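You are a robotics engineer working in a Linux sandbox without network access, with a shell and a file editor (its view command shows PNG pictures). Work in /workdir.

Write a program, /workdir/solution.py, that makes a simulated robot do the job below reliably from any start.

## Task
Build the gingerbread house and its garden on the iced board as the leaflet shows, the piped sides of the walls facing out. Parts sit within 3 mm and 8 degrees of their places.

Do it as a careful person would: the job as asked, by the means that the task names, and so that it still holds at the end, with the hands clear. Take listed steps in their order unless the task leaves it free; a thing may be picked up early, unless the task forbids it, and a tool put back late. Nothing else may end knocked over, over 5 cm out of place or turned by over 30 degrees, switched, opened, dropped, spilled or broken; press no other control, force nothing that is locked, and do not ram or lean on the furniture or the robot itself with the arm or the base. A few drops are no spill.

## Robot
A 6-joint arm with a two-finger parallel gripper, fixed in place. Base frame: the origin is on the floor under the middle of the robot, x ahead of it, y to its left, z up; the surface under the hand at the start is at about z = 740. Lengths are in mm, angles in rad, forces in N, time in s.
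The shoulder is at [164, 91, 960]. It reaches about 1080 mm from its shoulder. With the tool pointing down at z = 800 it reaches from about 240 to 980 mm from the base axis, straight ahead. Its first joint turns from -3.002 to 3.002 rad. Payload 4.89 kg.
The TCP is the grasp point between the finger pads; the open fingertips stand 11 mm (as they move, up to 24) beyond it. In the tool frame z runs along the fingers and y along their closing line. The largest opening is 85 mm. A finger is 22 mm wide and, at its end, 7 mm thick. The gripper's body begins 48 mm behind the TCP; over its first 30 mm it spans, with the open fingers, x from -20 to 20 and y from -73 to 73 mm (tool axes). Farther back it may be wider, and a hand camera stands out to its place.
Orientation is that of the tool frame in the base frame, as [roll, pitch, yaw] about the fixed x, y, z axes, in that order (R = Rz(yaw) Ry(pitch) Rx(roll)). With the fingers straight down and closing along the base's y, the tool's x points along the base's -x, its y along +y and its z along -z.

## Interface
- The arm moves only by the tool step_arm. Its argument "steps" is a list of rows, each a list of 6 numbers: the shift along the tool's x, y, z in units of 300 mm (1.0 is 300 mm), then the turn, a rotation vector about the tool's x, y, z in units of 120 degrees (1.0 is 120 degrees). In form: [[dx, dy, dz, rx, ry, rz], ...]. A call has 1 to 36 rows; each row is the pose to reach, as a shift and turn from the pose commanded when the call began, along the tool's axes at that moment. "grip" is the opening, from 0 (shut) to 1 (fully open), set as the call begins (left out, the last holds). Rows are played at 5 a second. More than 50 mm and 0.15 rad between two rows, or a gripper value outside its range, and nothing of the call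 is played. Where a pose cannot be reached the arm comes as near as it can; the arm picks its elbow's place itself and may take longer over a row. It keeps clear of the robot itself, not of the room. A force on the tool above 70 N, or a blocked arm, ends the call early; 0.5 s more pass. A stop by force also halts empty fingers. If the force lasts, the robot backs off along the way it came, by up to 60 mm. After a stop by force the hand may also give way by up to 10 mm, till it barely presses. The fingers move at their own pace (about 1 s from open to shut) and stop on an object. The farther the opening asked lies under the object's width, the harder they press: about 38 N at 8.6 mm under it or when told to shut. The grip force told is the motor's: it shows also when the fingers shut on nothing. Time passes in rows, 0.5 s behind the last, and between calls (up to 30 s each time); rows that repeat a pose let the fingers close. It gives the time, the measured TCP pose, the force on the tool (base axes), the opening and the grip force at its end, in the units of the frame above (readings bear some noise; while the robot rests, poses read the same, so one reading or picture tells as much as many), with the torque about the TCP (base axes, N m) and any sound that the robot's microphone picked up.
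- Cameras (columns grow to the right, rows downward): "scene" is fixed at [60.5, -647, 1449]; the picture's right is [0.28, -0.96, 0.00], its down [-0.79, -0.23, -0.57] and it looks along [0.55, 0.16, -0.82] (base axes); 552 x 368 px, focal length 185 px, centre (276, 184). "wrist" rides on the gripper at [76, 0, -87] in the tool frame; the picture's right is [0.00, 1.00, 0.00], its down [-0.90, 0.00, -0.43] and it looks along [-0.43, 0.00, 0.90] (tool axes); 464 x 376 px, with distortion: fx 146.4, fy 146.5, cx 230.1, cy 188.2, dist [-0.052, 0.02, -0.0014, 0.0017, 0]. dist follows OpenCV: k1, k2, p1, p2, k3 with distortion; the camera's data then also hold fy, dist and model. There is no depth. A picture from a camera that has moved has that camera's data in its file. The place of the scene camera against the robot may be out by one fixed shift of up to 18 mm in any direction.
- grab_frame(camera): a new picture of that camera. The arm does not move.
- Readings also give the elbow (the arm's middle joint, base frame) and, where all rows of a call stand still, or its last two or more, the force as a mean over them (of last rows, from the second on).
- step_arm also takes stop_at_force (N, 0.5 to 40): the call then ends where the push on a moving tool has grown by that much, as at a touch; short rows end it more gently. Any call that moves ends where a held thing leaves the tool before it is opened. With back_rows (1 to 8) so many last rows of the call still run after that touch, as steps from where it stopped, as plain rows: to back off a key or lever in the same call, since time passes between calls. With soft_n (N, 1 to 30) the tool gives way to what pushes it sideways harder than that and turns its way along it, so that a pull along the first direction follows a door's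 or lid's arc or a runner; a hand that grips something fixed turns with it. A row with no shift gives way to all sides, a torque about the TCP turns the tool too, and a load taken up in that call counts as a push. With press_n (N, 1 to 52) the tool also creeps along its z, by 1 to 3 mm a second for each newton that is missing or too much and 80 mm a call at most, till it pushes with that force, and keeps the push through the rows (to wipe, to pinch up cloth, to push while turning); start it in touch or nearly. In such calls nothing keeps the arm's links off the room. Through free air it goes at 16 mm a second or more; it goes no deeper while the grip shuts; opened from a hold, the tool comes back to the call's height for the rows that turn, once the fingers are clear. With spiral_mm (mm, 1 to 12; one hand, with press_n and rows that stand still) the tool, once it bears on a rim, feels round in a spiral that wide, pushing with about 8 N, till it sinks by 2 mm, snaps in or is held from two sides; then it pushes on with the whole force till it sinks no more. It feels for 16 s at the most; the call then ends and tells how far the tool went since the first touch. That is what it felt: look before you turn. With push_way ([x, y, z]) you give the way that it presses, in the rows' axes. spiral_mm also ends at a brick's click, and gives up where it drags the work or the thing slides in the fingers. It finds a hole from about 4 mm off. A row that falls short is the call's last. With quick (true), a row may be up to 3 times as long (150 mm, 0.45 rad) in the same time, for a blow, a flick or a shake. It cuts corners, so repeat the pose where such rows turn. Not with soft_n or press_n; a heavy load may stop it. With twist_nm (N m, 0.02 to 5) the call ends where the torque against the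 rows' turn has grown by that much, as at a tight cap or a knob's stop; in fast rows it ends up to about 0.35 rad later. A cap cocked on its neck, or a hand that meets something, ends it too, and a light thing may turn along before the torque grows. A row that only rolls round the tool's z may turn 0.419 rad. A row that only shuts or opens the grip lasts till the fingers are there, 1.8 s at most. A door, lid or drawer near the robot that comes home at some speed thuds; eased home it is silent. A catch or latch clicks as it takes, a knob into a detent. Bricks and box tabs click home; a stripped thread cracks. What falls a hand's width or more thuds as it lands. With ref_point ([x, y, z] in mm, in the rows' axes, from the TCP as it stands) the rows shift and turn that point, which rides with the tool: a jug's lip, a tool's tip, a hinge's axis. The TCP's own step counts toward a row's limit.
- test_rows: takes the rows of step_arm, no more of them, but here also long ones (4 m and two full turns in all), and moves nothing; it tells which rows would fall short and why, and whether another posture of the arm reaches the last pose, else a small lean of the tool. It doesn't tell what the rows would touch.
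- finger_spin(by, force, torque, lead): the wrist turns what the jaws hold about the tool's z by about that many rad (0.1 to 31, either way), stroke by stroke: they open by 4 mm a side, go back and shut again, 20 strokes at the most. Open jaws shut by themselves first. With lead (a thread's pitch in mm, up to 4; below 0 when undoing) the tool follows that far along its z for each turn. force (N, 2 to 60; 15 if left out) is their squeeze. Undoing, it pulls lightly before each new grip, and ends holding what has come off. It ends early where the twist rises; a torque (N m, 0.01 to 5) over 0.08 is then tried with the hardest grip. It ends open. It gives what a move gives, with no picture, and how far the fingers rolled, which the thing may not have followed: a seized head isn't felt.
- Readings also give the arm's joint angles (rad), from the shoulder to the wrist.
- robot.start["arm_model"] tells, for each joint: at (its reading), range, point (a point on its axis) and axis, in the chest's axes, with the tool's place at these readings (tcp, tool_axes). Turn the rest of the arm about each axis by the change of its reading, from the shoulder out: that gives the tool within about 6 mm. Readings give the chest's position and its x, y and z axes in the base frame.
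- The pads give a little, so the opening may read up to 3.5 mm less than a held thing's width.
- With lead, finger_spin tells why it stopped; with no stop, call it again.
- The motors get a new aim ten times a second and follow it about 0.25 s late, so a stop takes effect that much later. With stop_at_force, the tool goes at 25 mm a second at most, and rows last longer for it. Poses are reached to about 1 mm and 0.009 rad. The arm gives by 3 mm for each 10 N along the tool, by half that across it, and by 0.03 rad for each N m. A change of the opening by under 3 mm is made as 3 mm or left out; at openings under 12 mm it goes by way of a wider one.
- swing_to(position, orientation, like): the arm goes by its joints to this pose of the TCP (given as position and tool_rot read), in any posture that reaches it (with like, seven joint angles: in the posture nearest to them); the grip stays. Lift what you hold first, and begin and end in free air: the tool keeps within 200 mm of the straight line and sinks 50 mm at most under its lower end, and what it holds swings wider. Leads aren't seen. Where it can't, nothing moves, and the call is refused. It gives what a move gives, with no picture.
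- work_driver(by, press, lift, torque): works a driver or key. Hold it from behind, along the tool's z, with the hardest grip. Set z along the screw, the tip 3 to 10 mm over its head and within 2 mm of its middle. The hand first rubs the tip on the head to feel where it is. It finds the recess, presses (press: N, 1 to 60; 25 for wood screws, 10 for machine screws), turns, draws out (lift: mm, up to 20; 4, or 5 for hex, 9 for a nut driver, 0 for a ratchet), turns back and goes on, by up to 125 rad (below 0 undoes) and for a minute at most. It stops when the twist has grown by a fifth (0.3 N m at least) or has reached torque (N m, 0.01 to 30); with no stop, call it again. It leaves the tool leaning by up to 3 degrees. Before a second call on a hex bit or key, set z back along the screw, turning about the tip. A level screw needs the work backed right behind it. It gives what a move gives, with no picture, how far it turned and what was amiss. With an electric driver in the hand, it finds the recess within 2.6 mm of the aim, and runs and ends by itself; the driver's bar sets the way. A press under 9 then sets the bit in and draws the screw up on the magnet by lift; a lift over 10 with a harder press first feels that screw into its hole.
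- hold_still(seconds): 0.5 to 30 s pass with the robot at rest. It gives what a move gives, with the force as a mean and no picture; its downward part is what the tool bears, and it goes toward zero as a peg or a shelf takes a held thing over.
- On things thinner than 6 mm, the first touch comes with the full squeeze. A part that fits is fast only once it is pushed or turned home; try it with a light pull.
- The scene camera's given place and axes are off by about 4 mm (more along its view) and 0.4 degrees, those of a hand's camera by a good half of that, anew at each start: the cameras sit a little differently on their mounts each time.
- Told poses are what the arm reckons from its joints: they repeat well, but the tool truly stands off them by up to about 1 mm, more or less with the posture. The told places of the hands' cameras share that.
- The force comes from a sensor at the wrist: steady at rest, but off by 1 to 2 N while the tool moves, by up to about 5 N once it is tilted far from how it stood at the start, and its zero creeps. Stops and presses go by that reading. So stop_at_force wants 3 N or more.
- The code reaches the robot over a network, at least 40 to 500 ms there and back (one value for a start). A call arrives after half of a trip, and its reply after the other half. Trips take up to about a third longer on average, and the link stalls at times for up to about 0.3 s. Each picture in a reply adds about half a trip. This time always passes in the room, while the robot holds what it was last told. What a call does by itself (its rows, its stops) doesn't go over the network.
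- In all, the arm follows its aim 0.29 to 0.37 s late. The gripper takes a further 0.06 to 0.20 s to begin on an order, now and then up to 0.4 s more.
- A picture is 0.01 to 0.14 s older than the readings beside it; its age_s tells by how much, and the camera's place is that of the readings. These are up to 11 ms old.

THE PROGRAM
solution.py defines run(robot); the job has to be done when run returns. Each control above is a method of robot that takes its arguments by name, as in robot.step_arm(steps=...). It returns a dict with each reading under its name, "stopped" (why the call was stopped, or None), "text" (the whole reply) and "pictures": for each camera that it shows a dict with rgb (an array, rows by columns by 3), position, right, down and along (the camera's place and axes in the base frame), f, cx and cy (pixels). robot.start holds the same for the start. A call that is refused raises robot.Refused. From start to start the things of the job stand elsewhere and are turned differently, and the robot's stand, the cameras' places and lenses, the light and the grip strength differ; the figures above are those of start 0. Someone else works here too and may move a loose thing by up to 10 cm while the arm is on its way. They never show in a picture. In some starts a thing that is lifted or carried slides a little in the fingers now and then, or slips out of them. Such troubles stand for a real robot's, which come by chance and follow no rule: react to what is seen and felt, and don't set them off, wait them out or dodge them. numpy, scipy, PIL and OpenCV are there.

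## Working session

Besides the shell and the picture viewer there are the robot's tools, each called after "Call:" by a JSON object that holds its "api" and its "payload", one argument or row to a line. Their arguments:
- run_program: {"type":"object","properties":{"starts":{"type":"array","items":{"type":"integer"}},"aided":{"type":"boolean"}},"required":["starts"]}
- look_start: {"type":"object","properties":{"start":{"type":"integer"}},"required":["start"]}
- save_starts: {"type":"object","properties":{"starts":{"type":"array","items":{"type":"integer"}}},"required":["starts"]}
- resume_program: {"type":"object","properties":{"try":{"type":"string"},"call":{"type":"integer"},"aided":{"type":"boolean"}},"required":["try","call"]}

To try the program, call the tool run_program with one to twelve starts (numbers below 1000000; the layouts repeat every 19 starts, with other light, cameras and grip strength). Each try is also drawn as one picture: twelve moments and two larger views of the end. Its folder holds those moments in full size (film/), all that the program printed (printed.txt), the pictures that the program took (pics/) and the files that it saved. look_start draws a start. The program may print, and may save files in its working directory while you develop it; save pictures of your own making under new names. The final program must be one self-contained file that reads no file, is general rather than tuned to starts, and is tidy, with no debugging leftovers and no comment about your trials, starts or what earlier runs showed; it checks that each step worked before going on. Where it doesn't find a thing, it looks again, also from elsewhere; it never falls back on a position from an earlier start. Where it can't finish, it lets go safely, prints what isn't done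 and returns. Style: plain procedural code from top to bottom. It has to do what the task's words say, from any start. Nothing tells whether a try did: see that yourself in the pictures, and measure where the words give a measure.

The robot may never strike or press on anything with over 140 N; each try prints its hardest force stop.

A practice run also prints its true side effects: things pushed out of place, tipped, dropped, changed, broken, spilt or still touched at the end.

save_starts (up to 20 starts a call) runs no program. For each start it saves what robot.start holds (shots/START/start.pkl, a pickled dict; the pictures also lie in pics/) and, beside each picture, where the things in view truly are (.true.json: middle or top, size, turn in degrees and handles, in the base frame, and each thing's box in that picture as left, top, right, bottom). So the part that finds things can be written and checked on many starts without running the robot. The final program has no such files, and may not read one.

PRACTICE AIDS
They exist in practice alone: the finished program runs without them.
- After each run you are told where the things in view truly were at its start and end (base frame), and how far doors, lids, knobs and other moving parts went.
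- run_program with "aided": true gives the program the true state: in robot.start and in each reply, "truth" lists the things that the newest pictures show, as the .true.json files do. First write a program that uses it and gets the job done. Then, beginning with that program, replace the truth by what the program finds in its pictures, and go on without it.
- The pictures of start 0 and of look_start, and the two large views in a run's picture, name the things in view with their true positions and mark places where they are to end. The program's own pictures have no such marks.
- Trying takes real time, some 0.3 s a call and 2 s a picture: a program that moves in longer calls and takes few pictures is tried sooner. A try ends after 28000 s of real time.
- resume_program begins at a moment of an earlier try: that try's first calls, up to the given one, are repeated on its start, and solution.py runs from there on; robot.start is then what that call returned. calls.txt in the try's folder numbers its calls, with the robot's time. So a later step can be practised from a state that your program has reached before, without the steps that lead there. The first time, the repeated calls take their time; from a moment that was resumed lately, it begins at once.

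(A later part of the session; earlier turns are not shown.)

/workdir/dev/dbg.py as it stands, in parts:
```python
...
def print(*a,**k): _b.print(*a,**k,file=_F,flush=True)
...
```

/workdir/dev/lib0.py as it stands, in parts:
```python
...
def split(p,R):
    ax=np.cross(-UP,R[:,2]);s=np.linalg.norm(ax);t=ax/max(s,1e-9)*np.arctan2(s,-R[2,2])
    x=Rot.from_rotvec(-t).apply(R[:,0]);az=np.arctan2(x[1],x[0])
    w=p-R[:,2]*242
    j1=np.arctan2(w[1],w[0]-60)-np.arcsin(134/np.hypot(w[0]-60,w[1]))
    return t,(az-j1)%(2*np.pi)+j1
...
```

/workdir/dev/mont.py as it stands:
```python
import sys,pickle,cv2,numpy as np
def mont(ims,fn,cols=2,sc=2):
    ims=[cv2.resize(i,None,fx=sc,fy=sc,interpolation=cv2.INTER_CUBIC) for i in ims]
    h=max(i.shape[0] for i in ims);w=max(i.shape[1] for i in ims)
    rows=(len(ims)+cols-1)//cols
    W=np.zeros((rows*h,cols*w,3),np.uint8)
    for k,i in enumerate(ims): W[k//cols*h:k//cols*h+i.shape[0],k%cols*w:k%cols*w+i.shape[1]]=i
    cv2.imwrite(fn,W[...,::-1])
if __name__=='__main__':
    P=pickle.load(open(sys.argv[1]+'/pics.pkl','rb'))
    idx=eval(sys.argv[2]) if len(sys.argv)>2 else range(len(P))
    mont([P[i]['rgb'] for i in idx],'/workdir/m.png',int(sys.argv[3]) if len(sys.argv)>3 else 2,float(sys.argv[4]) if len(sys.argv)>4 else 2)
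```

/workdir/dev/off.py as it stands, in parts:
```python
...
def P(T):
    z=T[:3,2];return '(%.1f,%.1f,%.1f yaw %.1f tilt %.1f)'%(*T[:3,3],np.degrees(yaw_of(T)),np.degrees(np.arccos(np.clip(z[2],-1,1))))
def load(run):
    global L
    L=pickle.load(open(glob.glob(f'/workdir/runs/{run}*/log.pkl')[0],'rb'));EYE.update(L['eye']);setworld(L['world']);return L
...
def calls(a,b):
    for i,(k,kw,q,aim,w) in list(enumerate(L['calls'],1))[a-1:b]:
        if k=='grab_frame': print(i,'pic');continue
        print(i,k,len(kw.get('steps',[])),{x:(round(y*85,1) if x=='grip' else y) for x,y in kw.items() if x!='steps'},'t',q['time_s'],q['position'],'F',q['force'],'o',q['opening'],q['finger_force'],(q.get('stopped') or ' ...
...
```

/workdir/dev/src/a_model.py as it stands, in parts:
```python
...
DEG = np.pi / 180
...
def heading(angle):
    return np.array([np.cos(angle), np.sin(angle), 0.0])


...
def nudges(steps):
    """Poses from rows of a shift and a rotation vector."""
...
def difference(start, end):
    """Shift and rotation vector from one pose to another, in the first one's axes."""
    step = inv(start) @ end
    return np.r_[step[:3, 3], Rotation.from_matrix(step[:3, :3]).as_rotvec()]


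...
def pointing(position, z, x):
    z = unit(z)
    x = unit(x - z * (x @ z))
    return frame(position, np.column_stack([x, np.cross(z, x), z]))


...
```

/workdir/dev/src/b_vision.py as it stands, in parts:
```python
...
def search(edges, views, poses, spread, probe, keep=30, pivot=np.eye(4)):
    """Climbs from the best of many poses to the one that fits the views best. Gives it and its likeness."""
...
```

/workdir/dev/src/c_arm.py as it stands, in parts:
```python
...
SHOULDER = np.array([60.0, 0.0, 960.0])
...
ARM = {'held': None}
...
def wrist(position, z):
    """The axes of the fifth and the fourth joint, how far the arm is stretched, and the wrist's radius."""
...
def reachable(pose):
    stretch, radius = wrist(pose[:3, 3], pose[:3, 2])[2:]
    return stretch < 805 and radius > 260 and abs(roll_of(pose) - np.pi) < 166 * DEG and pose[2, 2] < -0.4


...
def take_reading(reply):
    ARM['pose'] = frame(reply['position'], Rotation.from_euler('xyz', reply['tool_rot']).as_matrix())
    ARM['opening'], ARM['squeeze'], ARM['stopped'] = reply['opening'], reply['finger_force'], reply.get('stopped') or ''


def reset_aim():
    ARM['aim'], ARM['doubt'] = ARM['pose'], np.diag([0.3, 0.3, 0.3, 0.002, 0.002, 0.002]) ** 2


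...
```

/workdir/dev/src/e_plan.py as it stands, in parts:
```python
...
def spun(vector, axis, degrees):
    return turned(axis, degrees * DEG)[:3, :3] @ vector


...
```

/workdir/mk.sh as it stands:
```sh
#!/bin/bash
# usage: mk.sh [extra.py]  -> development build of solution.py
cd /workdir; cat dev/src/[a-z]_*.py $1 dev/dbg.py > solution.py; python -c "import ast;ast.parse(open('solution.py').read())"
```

```bash
cd /workdir; for s in 231 234 241 235; do echo "## $s"; tail -12 runs/022_start$s/log.txt | cut -c1-190; done
```

```text
## 231
  search_base@2:  board True 
     fit board [4, 6, 8, 11, 13, 15] share 0.99 d [ 4.8 -2.1 -0.  -0.   0.  -0.1] (426.0,-474.0,740.0 yaw -45.9 tilt 0.0)
     fit grey rack [2] share 0.66 d [-1.7 -0.4 -0.   0.   0.  -0. ] (165.3,-643.6,740.0 yaw -138.2 tilt 0.0)
  search_base@15:  grey rack True cpu 6
     fit grey rack [17, 19] share 0.73 d [ 0.3 -0.  -0.  -0.  -0.  -0. ] (165.1,-643.7,740.0 yaw -138.2 tilt 0.0)
     fit blue rack [2] share 0.51 d [ 0.6 -0.8 -0.  -0.   0.   0. ] (630.3,-222.2,740.0 yaw -134.7 tilt 0.0)
  search_base@19:  blue rack True cpu 4
     fit blue rack [21, 23] share 0.77 d [ 7.  -0.5 -0.  -0.   0.  -0.1] (625.0,-226.8,740.0 yaw -134.8 tilt 0.0)
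  sightings@23: roof ['(93.4,-540.2,755.9 yaw 135.1 tilt 4.8)', '(584.3,-144.8,752.6 yaw 99.6 tilt 10.9)'] cpu 12
Stopped: the arm is blocked
Not in place: wall, wall, window gable, doorway gable, door, roof, roof, ridge, chimney, forked tree, forked tree, pointed tree, pointed tree, snowman, man, man, lollipop, lollipop, fence, f
EVENTS 
## 234
  search_base@2:  board True 
     fit board [4, 6, 8, 11, 13, 15] share 0.98 d [-1.3  0.8 -0.  -0.   0.  -0.2] (468.8,-361.8,740.0 yaw -135.2 tilt 0.0)
     fit grey rack [2] share 0.62 d [-0.7  0.7 -0.   0.   0.  -0.2] (194.6,-554.0,740.0 yaw -132.9 tilt 0.0)
  search_base@15:  grey rack True cpu 6
     fit grey rack [17, 19] share 0.66 d [ 1.2  1.1 -0.   0.   0.   0.1] (194.5,-555.6,740.0 yaw -132.7 tilt 0.0)
     fit blue rack [2] share 0.37 d [-0.3  0.6  0.   0.  -0.   0.4] (704.5,-73.7,740.0 yaw -126.2 tilt 0.0)
  search_base@19:  blue rack True cpu 4
     fit blue rack [21, 23] share 0.32 d [ 7.  -2.6 -0.  -0.   0.  -0. ] (698.3,-77.8,740.0 yaw -126.2 tilt 0.0)
  sightings@23: roof ['(79.7,-525.7,751.7 yaw -132.5 tilt 21.2)', '(643.2,41.0,755.3 yaw 2.3 tilt 13.2)', '(826.7,-150.4,769.3 yaw 161.9 tilt 34.7)'] cpu 11
Stopped: the arm is blocked
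Not in place: wall, wall, window gable, doorway gable, door, roof, roof, ridge, chimney, forked tree, forked tree, pointed tree, pointed tree, snowman, man, man, lollipop, lollipop, fence, f
EVENTS 
## 241
  search_base@2:  board True 
     fit board [4, 6, 8, 11, 13, 15] share 0.99 d [-0.1  1.  -0.  -0.  -0.   0.1] (467.8,-433.3,740.0 yaw -134.7 tilt 0.0)
     fit grey rack [2] share 0.62 d [-2.6 -0.2 -0.   0.  -0.   0.4] (199.0,-606.9,740.0 yaw -134.5 tilt 0.0)
  search_base@15:  grey rack True cpu 6
     fit grey rack [17, 19] share 0.70 d [-0.5 -1.6 -0.  -0.   0.  -0.1] (198.2,-605.5,740.0 yaw -134.7 tilt 0.0)
     fit blue rack [2] share 0.47 d [ 1.1 -1.1 -0.  -0.   0.   0.1] (664.8,-157.7,740.0 yaw -130.8 tilt 0.0)
  search_base@19:  blue rack True cpu 5
     fit blue rack [21, 23] share 0.70 d [ 7.   1.7 -0.  -0.   0.  -0.2] (661.5,-164.1,740.0 yaw -131.0 tilt 0.0)
  sightings@23: roof ['(86.8,-572.6,757.4 yaw -134.5 tilt 22.0)', '(570.4,-162.4,755.6 yaw 50.2 tilt 6.4)', '(688.0,-410.9,772.5 yaw 12.6 tilt 26.6)', '(701.1,-360.9,784.9 yaw 164.7 tilt 121
Stopped: the arm is blocked
Not in place: wall, wall, window gable, doorway gable, door, roof, roof, ridge, chimney, forked tree, forked tree, pointed tree, pointed tree, snowman, man, man, lollipop, lollipop, fence, f
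EVENTS 
## 235
     fit roof [148, 150] share 0.70 d [-1.  -0.1 -0.1  0.5 -1.7  0.9] (-2.4,-668.4,751.1 yaw -129.2 tilt 21.0)
  coverage@150: roof 0.73 
  sightings@154: roof ['(-2.0,-668.8,751.5 yaw -129.6 tilt 17.3)'] cpu 4
     fit roof [148, 150, 152, 154] share 0.71 d [-0.  -1.   0.8  1.7  0.  -0.2] (-1.9,-668.9,752.2 yaw 50.6 tilt 19.2)
  coverage@154: roof 0.73 
     fit roof [148, 150, 152, 154] share 0.70 d [0.  0.4 0.6 1.8 0.2 0.1] (-1.9,-668.9,752.2 yaw -129.4 tilt 19.1)
  coverage@154: roof 0.73 
  examine@154: roof (-1.9,-668.9,752.2 yaw 50.6 tilt 19.2) None cpu 7
  plan@154 cost 11.5 w 66 tool (-6.9,-664.5,771.3 yaw 50.6 tilt 160.8) -> (377.9,-530.9,843.8 yaw 48.4 tilt 140.0) goal (387.6,-539.5,828.4 yaw 48.4 tilt 40.0) []
Stopped: the arm is blocked
Not in place: roof, roof, ridge, chimney, forked tree, forked tree, pointed tree, pointed tree, snowman, man, man, lollipop, lollipop, fence, fence
EVENTS 
```

```bash
cd /workdir && python - <<'E'
exec(open('dev/off.py').read())
for r,a,b in (('022_start231',24,30),('022_start235',155,159)):
    load(r); calls(a,b)
    for n in range(a,b):
        c=L['calls'][n-1]
        if 'row' in c[2]['text'] and c[0]=='step_arm':
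            print(n,[l for l in c[2]['text'].split('\n') if 'row' in l or 'joint' in l])
    n=a+2
    c=L['calls'][n-1]; print([P(c[3]@nudges(np.array(s)*([300]*3+[120*DEG]*3))[0]) for s in c[1]['steps']])
E
```

```text
24 step_arm 36 {} t 73.1 [100.3, -438.7, 829.9] F [-0.1, 0.1, 0.1] o 85.3 0.0 
25 step_arm 3 {} t 74.5 [83.9, -447.2, 827.8] F [-0.1, -0.3, -0.4] o 85.3 0.0 
26 pic
27 step_arm 5 {} t 76.2 [17.6, -506.0, 827.8] F [-0.1, 0.0, 0.3] o 85.3 0.1 
28 step_arm 2 {} t 77.4 [17.6, -506.2, 858.2] F [-0.2, -0.1, -0.2] o 85.3 0.0 
29 step_arm 3 {} t 78.5 [9.2, -513.1, 842.9] F [0.2, 0.2, 0.3] o 85.3 0.1 
30 step_arm 2 {} t 79.7 [9.5, -512.7, 873.2] F [-0.4, -0.2, -0.3] o 85.3 0.1 
27 ['joint angles: [-1.922, 0.314, 0.0, 2.105, 2.417, 1.571, 2.063]', "out of reach, approached as far as the arm can: row 3 (row 3: the arm would meet the robot's body; short by 21.0 mm and 0.0 rad)", "joints allow a turn about the tool's z of: [0.873, -5.061]"]
29 ['joint angles: [-1.932, 0.298, 0.0, 2.072, 2.37, 1.573, 2.053]', "out of reach, approached as far as the arm can: row 1 (row 1: the arm would meet the robot's body; short by 18.0 mm and 0.0 rad)", "joints allow a turn about the tool's z of: [0.873, -5.061]"]Traceback (most recent call last):
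  File "<stdin>", line 9, in <module>
KeyError: 'steps'
```

```bash
cd /workdir && python - <<'E'
exec(open('dev/off.py').read())
for r,a,b in (('022_start234',25,30),('022_start241',25,30),('022_start235',155,159)):
    load(r); print(r)
    for n in range(a,b):
        c=L['calls'][n-1]
        if 'short by' in c[2]['text']:
            print(n,c[2]['position'],c[2]['tool_rot'],[l[-110:] for l in c[2]['text'].split('\n') if 'row' in l or 'joint an' in l or 'elbow' in l], P(c[3]@nudges(np.array(c[1]['steps'][-1])*([300]*3+[120*DEG]*3))[0]))
    print(L['start']['pictures']['scene']['position'])
print(L['start']['arm_model'])
E
grep -l "robot's body" runs/*/calls.txt runs/*/printed.txt 2>/dev/null | head; ls runs/022_start231/film
```

```text
022_start234
27 [7.0, -490.1, 828.0] [-3.14, -0.002, -0.753] ['joint angles: [-1.955, 0.284, 0.0, 2.149, 2.431, 1.567, 1.939]', 'elbow: [21.9, -113.0, 1368.0]', "oached as far as the arm can: row 3 (row 3: the arm would meet the robot's body; short by 32.0 mm and 0.0 rad)"] (-14.3,-513.8,828.0 yaw -42.7 tilt 180.0)
29 [-2.1, -501.1, 844.6] [-3.14, -0.002, -0.753] ['joint angles: [-1.963, 0.274, 0.0, 2.101, 2.374, 1.569, 1.93]', 'elbow: [22.2, -108.8, 1369.2]', "oached as far as the arm can: row 2 (row 2: the arm would meet the robot's body; short by 25.0 mm and 0.0 rad)"] (-14.3,-513.8,828.0 yaw -42.7 tilt 180.0)
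[  58.3 -496.  1287.9]
022_start241
27 [21.4, -529.4, 828.0] [-3.138, 0.002, -0.782] ['joint angles: [-1.899, 0.356, 0.0, 2.039, 2.391, 1.571, 2.025]', 'elbow: [19.0, -143.2, 1357.8]', "roached as far as the arm can: row 2 (row 2: the arm would meet the robot's body; short by 3.0 mm and 0.0 rad)"] (-6.7,-557.5,828.0 yaw -44.7 tilt 180.0)
29 [14.6, -535.1, 851.7] [-3.14, 0.002, -0.78] ['joint angles: [-1.906, 0.325, 0.0, 2.002, 2.325, 1.573, 2.016]', 'elbow: [22.0, -130.1, 1363.0]', "oached as far as the arm can: row 1 (row 1: the arm would meet the robot's body; short by 14.0 mm and 0.0 rad)"] (-6.7,-557.5,828.0 yaw -44.7 tilt 180.0)
[  52.7 -642.9 1287.1]
022_start235
155 [3.1, -586.6, 825.4] [-3.105, 0.022, -2.742] ['joint angles: [-1.915, 0.461, 0.0, 1.887, 2.36, 1.529, -2.314]', 'elbow: [3.1, -180.0, 1341.2]', "ached as far as the arm can: row 4 (row 4: the arm would meet the robot's body; short by 3.0 mm and 0.087 rad)"] (-16.8,-655.9,809.1 yaw 50.6 tilt 160.8)
156 [3.1, -586.6, 825.5] [-3.105, 0.022, -2.74] ['joint angles: [-1.915, 0.461, 0.0, 1.887, 2.36, 1.529, -2.316]', 'elbow: [3.1, -180.0, 1341.2]', "oached as far as the arm can: row 1 (row 1: the arm would meet the robot's body; short by 30.0 mm and 0.0 rad)"] (3.1,-586.6,855.4 yaw -157.1 tilt 177.6)
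157 [3.1, -586.6, 825.4] [-3.105, 0.022, -2.74] ['joint angles: [-1.915, 0.461, 0.0, 1.887, 2.36, 1.529, -2.316]', 'elbow: [3.1, -180.0, 1341.2]', "oached as far as the arm can: row 1 (row 1: the arm would meet the robot's body; short by 4.0 mm and 0.14 rad)"] (-16.8,-655.9,809.1 yaw 50.6 tilt 160.8)
158 [3.1, -586.6, 825.4] [-3.105, 0.022, -2.74] ['joint angles: [-1.915, 0.461, 0.0, 1.887, 2.36, 1.529, -2.316]', 'elbow: [3.1, -180.0, 1341.2]', "oached as far as the arm can: row 1 (row 1: the arm would meet the robot's body; short by 30.0 mm and 0.0 rad)"] (3.1,-586.6,855.4 yaw -157.0 tilt 177.6)
[ 393.9 -647.4 1289. ]
{'at': [-1.54881, 0.22462, 0.0, 1.66033, 1.886, 1.56992, -1.54933], 'range': [[-2.96706, 2.96706], [-1.65806, 1.95477], [0.0, 0.0], [0.03491, 2.86234], [-1.15192, 4.76475], [-2.96706, 2.96706], [-3.05433, 3.05433]], 'point': [[60.0, 0.0, 0.0], [198.0, 3.0, 0.0], [198.0, 3.0, 0.0], [69.1, -94.5, 414.3], [77.3, -467.2, 293.2], [204.3, -464.4, 293.2], [206.6, -564.5, 193.3]], 'axis': [[0.0, 0.0, 1.0], [0.9998, 0.022, 0.0], [0.0, 0.0, 0.0], [0.9998, 0.022, 0.0], [-0.9998, -0.022, 0.0], [-0.022, 0.9998, -0.0011], [0.0009, -0.0011, -1.0]], 'slides': [False, False, False, False, False, False, False], 'tcp': [206.7, -564.6, 51.3], 'tool_axes': [[-1.0, -0.0005, -0.0009], [-0.0005, 1.0, -0.0011], [0.0009, -0.0011, -1.0]]}
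00_0s.png
01_8s.png
02_14s.png
03_14s.png
04_22s.png
05_29s.png
06_39s.png
07_50s.png
08_73s.png
09_73s.png
10_78s.png
11_81s.png
```

View /workdir/runs/022_start231/film.png

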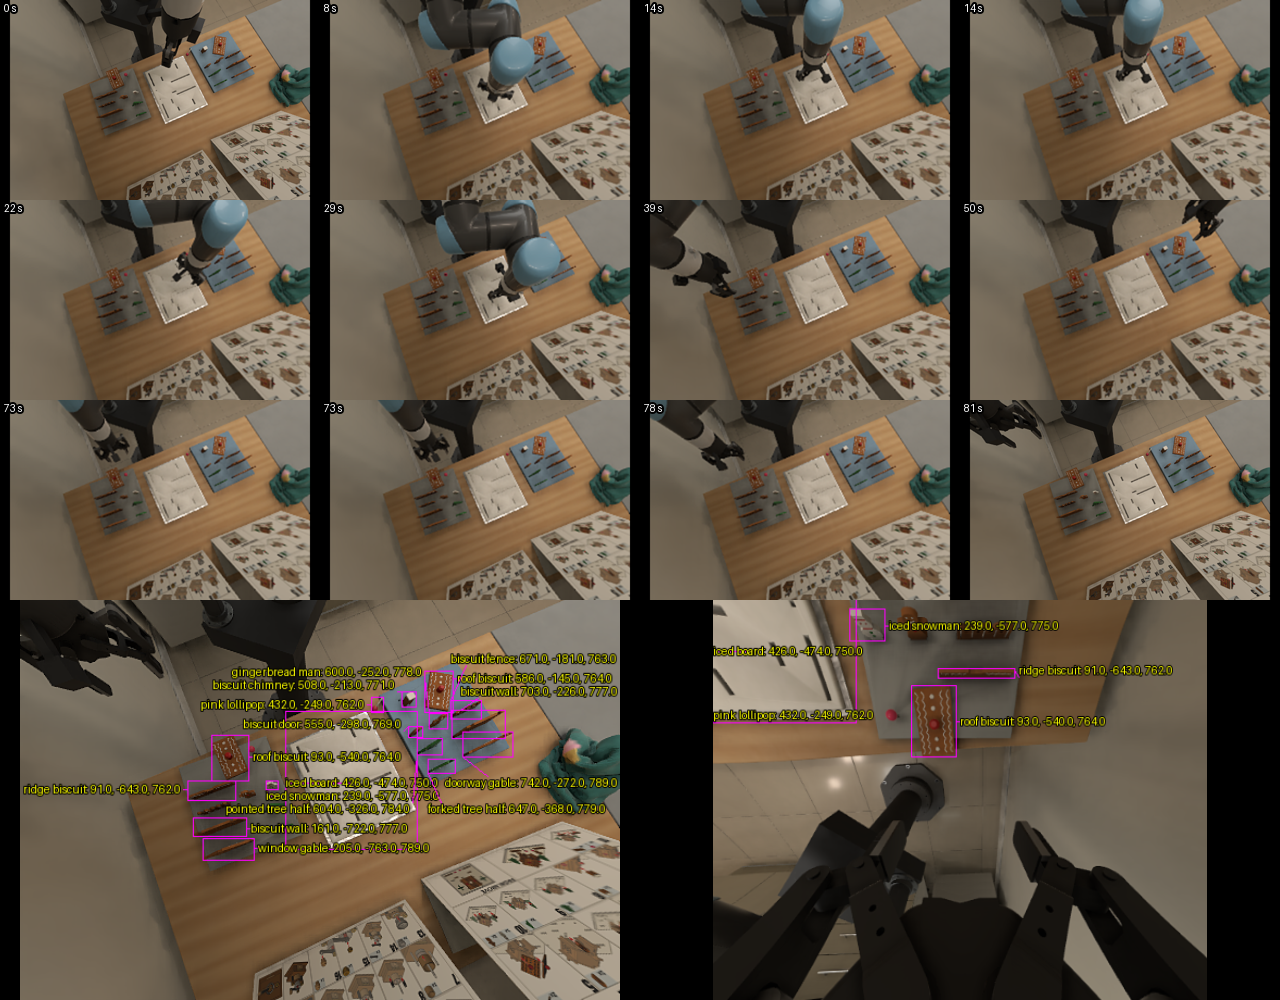

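```bash
cd /workdir && cat > dev/x3.py <<'E'
def run(robot):
    import re
    take_reading(robot.start); reset_aim()
    def j1(p):
        s=wrist(p[:3,3],p[:3,2])[1]; return np.arctan2(s[1],s[0])-np.pi/2
    first=True
    for lean in (0,-40,40):
      for z in (790,900,1050):
        out=[]
        for r in (350,450,550,650,750,850):
            def pose(b):
                return pointing(np.r_[SHOULDER[:2],z]+r*heading(b*DEG),spun(-Z,heading(b*DEG+np.pi/2),lean),heading(b*DEG+np.pi))
            bs=np.arange(-70,-138,-2.)
            if not reachable(pose(-70)): out.append('r%d --'%r); continue
            ps=[pose(-50)]+[pose(b) for b in bs]
            rows=[(difference(ARM['aim'],p)/([300]*3+[120*DEG]*3)).tolist() for p in ps]
            t=robot.test_rows(steps=rows)
            if first: print(t['text'][:900], {k:v for k,v in t.items() if k!='text'}.keys()); first=False
            m=re.search(r'rows? (\d+)',t['text'])
            out.append('r%d b%.0f j%.2f %s'%(r,bs[int(m[1])-2],j1(ps[int(m[1])-1]),'body' if 'body' in t['text'][:200] else t['text'][:60]) if m else 'r%d ok'%r)
        print(lean,z,' | '.join(out))
E
./mk.sh dev/x3.py
```

```text
(no output)
```

Call:
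{"api": "run_program", "payload": {
  "starts": [231,235],
  "aided": true
}}

```text
start 231: the program ran to its end; ended at 7 s after 44 calls; force stops 0; side effects: none; picture: runs/023_start231/film.png
truly, at the start (base frame, mm): iced board middle [426.0, -474.0, 750.0], turned -46.0 degrees; biscuit door middle [555.0, -298.0, 769.0], turned -135.0 degrees; ridge biscuit middle [91.0, -643.0, 762.0], turned -138.0 degrees; biscuit chimney middle [508.0, -213.0, 771.0], turned 49.0 degrees; iced snowman middle [239.0, -577.0, 775.0], turned -138.0 degrees; biscuit wall middle [703.0, -226.0, 777.0], turned -135.0 degrees; doorway gable middle [742.0, -272.0, 789.0], turned -135.0 degrees; roof biscuit middle [586.0, -145.0, 764.0], turned 99.0 degrees; forked tree half middle [647.0, -368.0, 779.0], turned -135.0 degrees; pointed tree half middle [604.0, -326.0, 784.0], turned -135.0 degrees; gingerbread man middle [600.0, -252.0, 778.0], turned -135.0 degrees; biscuit fence middle [671.0, -181.0, 763.0], turned -135.0 degrees; pink lollipop middle [432.0, -249.0, 762.0], turned -34.0 degrees; biscuit wall middle [161.0, -722.0, 777.0], turned -138.0 degrees; window gable middle [205.0, -763.0, 789.0], turned -138.0 degrees; roof biscuit middle [93.0, -540.0, 764.0], turned 135.0 degrees
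truly, at the end (base frame, mm): iced board middle [426.0, -474.0, 750.0], turned -46.0 degrees; biscuit door middle [555.0, -298.0, 769.0], turned -135.0 degrees; ridge biscuit middle [91.0, -643.0, 762.0], turned -138.0 degrees; biscuit chimney middle [508.0, -213.0, 771.0], turned 49.0 degrees; iced snowman middle [239.0, -577.0, 775.0], turned -138.0 degrees; biscuit wall middle [703.0, -226.0, 777.0], turned -135.0 degrees; doorway gable middle [742.0, -272.0, 789.0], turned -135.0 degrees; roof biscuit middle [586.0, -145.0, 764.0], turned 99.0 degrees; forked tree half middle [647.0, -368.0, 779.0], turned -135.0 degrees; pointed tree half middle [604.0, -326.0, 784.0], turned -135.0 degrees; gingerbread man middle [600.0, -252.0, 778.0], turned -135.0 degrees; biscuit fence middle [671.0, -181.0, 763.0], turned -135.0 degrees; pink lollipop middle [432.0, -249.0, 762.0], turned -34.0 degrees; biscuit wall middle [161.0, -722.0, 777.0], turned -138.0 degrees; window gable middle [205.0, -763.0, 789.0], turned -138.0 degrees; roof biscuit middle [93.0, -540.0, 764.0], turned 135.0 degrees
 | 40 1050 r350 b-100 j-2.01 body | r450 b-98 j-1.93 body | r550 b-102 j-1.97 body | r650 ok | r750 -- 
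calls 44 real 43 cpu 1

start 235: the program ran to its end; ended at 7 s after 44 calls; force stops 0; side effects: none; picture: runs/023_start235/film.png
truly, at the start (base frame, mm): iced board middle [443.0, -522.0, 750.0], turned 138.0 degrees; biscuit door middle [510.0, -304.0, 769.0], turned -142.0 degrees; ridge biscuit middle [88.0, -727.0, 762.0], turned -131.0 degrees; biscuit chimney middle [619.0, -91.0, 771.0], turned -3.0 degrees; iced snowman middle [228.0, -644.0, 775.0], turned -131.0 degrees; biscuit wall middle [666.0, -251.0, 777.0], turned -142.0 degrees; doorway gable middle [699.0, -302.0, 789.0], turned -142.0 degrees; roof biscuit middle [520.0, -144.0, 764.0], turned -75.0 degrees; forked tree half middle [593.0, -385.0, 779.0], turned -142.0 degrees; pointed tree half middle [556.0, -338.0, 784.0], turned -142.0 degrees; gingerbread man middle [561.0, -264.0, 778.0], turned -142.0 degrees; biscuit fence middle [640.0, -202.0, 763.0], turned -142.0 degrees; pink lollipop middle [454.0, -208.0, 769.0], turned -142.0 degrees; biscuit wall middle [167.0, -797.0, 777.0], turned -131.0 degrees; window gable middle [215.0, -833.0, 789.0], turned -131.0 degrees; roof biscuit middle [-5.0, -666.0, 761.0], turned -129.0 degrees
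truly, at the end (base frame, mm): iced board middle [443.0, -522.0, 750.0], turned 138.0 degrees; biscuit door middle [510.0, -304.0, 769.0], turned -142.0 degrees; ridge biscuit middle [88.0, -727.0, 762.0], turned -131.0 degrees; biscuit chimney middle [619.0, -91.0, 771.0], turned -3.0 degrees; iced snowman middle [228.0, -644.0, 775.0], turned -131.0 degrees; biscuit wall middle [666.0, -251.0, 777.0], turned -142.0 degrees; doorway gable middle [699.0, -302.0, 789.0], turned -142.0 degrees; roof biscuit middle [520.0, -144.0, 764.0], turned -75.0 degrees; forked tree half middle [593.0, -385.0, 779.0], turned -142.0 degrees; pointed tree half middle [556.0, -338.0, 784.0], turned -142.0 degrees; gingerbread man middle [561.0, -264.0, 778.0], turned -142.0 degrees; biscuit fence middle [640.0, -202.0, 763.0], turned -142.0 degrees; pink lollipop middle [454.0, -208.0, 769.0], turned -142.0 degrees; biscuit wall middle [167.0, -797.0, 777.0], turned -131.0 degrees; window gable middle [215.0, -833.0, 789.0], turned -131.0 degrees; roof biscuit middle [-5.0, -666.0, 761.0], turned -129.0 degrees
 | 40 1050 r350 b-100 j-2.01 body | r450 b-98 j-1.93 body | r550 b-102 j-1.97 body | r650 ok | r750 -- 
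calls 44 real 46 cpu 1
```

```bash
cd /workdir && cat runs/023_start231/log.txt | cut -c1-900; grep -A12 "^0 790" runs/023_start235/log.txt | cut -c1-300
```

```text
would fall short: row 9, 10, 11, 12, 13, 14, 15, 16, 17, 18, 19, 20, 21, 22, 23, 24, 25, 26, 27, 28, 29, 30, 31, 32, 33, 34, 35 (row 9: the arm would meet the robot's body; short by 3.0 mm and 0.017 rad; no clear posture reaches the last pose from here; it does with the tool turned by [0.175, -0.192, 0.0] rad about the base axes) dict_keys(['stopped', 'would fall short', 'truth', 'pictures'])
0 790 r350 b-84 j-1.86 body | r450 b-96 j-1.98 body | r550 b-96 j-1.92 body | r650 b-104 j-2.02 body | r750 b-114 j-2.17 body | r850 ok
0 900 r350 b-86 j-1.89 body | r450 b-98 j-2.01 body | r550 b-98 j-1.96 body | r650 b-100 j-1.95 body | r750 b-106 j-2.03 body | r850 ok
0 1050 r350 b-86 j-1.89 body | r450 b-96 j-1.98 body | r550 b-102 j-2.03 body | r650 b-98 j-1.92 body | r750 b-104 j-1.99 body | r850 --
-40 790 r350 -- | r450 b-80 j-1.87 body | r550 b-94 j-1.99 body | r650 b-102 j-2.05 body | r750 b-112 j-2.18 body | r850 ok
-40 900 r350 -- | r450 b-84 j-1.94 body | r550 b-92 j-1.95 body | r650 b-94 j-1.92 body | r750 b-102 j-2.01 body | r850 b-110 j-2.11 body
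-40 1050 r350 -- | r450 b-84 j-1.94 body | r550 b-88 j-1.88 body | r650 b-100 j-2.02 body | r750 b-96 j-1.90 body | r850 b-104 j-2.01 body
40 790 r350 b-94 j-1.91 body | r450 b-102 j-2.00 body | r550 b-110 j-2.11 body | r650 ok | r750 -- | r850 --
40 900 r350 b-100 j-2.01 body | r450 b-98 j-1.93 body | r550 b-104 j-2.01 body | r650 ok | r750 -- | r850 --
40 1050 r350 b-100 j-2.01 body | r450 b-98 j-1.93 body | r550 b-102 j-1.97 body | r650 ok | r750 -- | r850 --
EVENTS 
0 790 r350 b-84 j-1.86 body | r450 b-98 j-2.01 body | r550 b-96 j-1.92 body | r650 b-104 j-2.02 body | r750 b-114 j-2.17 body | r850 ok
0 900 r350 b-86 j-1.89 body | r450 b-98 j-2.01 body | r550 b-98 j-1.96 body | r650 b-100 j-1.95 body | r750 b-106 j-2.03 body | r850 ok
0 1050 r350 b-86 j-1.89 body | r450 b-96 j-1.98 body | r550 b-102 j-2.03 body | r650 b-98 j-1.92 body | r750 b-104 j-1.99 body | r850 --
-40 790 r350 -- | r450 b-80 j-1.87 body | r550 b-94 j-1.99 body | r650 b-102 j-2.05 body | r750 b-112 j-2.18 body | r850 ok
-40 900 r350 -- | r450 b-84 j-1.94 body | r550 b-92 j-1.95 body | r650 b-94 j-1.92 body | r750 b-102 j-2.01 body | r850 b-110 j-2.11 body
-40 1050 r350 -- | r450 b-84 j-1.94 body | r550 b-90 j-1.92 body | r650 b-100 j-2.02 body | r750 b-96 j-1.90 body | r850 b-102 j-1.97 body
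40 790 r350 b-94 j-1.91 body | r450 b-102 j-2.00 body | r550 b-110 j-2.11 body | r650 ok | r750 -- | r850 --
40 900 r350 b-100 j-2.01 body | r450 b-98 j-1.93 body | r550 b-104 j-2.01 body | r650 ok | r750 -- | r850 --
40 1050 r350 b-100 j-2.01 body | r450 b-98 j-1.93 body | r550 b-102 j-1.97 body | r650 ok | r750 -- | r850 --
EVENTS 
```

```bash
cd /workdir && ls dev dev/src runs | head -120 && wc -l dev/src/*.py
```

```text
dev:
cal.py
cam.py
dbg.py
e1.py
e2.py
e3.py
e4.py
e5.py
e6.py
e7.py
e8.py
e9.py
ed.py
lg.sh
lib0.py
mont.py
off.py
src
src_old4
t_board.py
t_chim.py
t_plan.py
tr.py
x1.py
x2.py
x3.py

dev/src:
a_model.py
b_vision.py
c_arm.py
d_find.py
e_plan.py
f_do.py
g_run.py

runs:
002_start1
003_start0
004_start0
005_start18
006_start12
006_start18
006_start8
007_start18
008_start18
009_start18
010_start18
011_start18
012_start18
013_start1
014_start3
014_start6
014_start7
014_start8
015_start13
015_start15
015_start3
015_start7
015_start8
015_start9
016_start12
016_start8
017_start8
018_start18
019_start190
019_start191
019_start192
019_start193
019_start194
019_start195
019_start196
019_start197
019_start199
019_start200
019_start201
019_start203
020_start197
021_start209
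021_start218
022_start231
022_start233
022_start234
022_start235
022_start238
022_start239
022_start241
022_start244
023_start231
023_start235
  297 dev/src/a_model.py
  240 dev/src/b_vision.py
  262 dev/src/c_arm.py
  336 dev/src/d_find.py
  281 dev/src/e_plan.py
  187 dev/src/f_do.py
  137 dev/src/g_run.py
 1740 total
```

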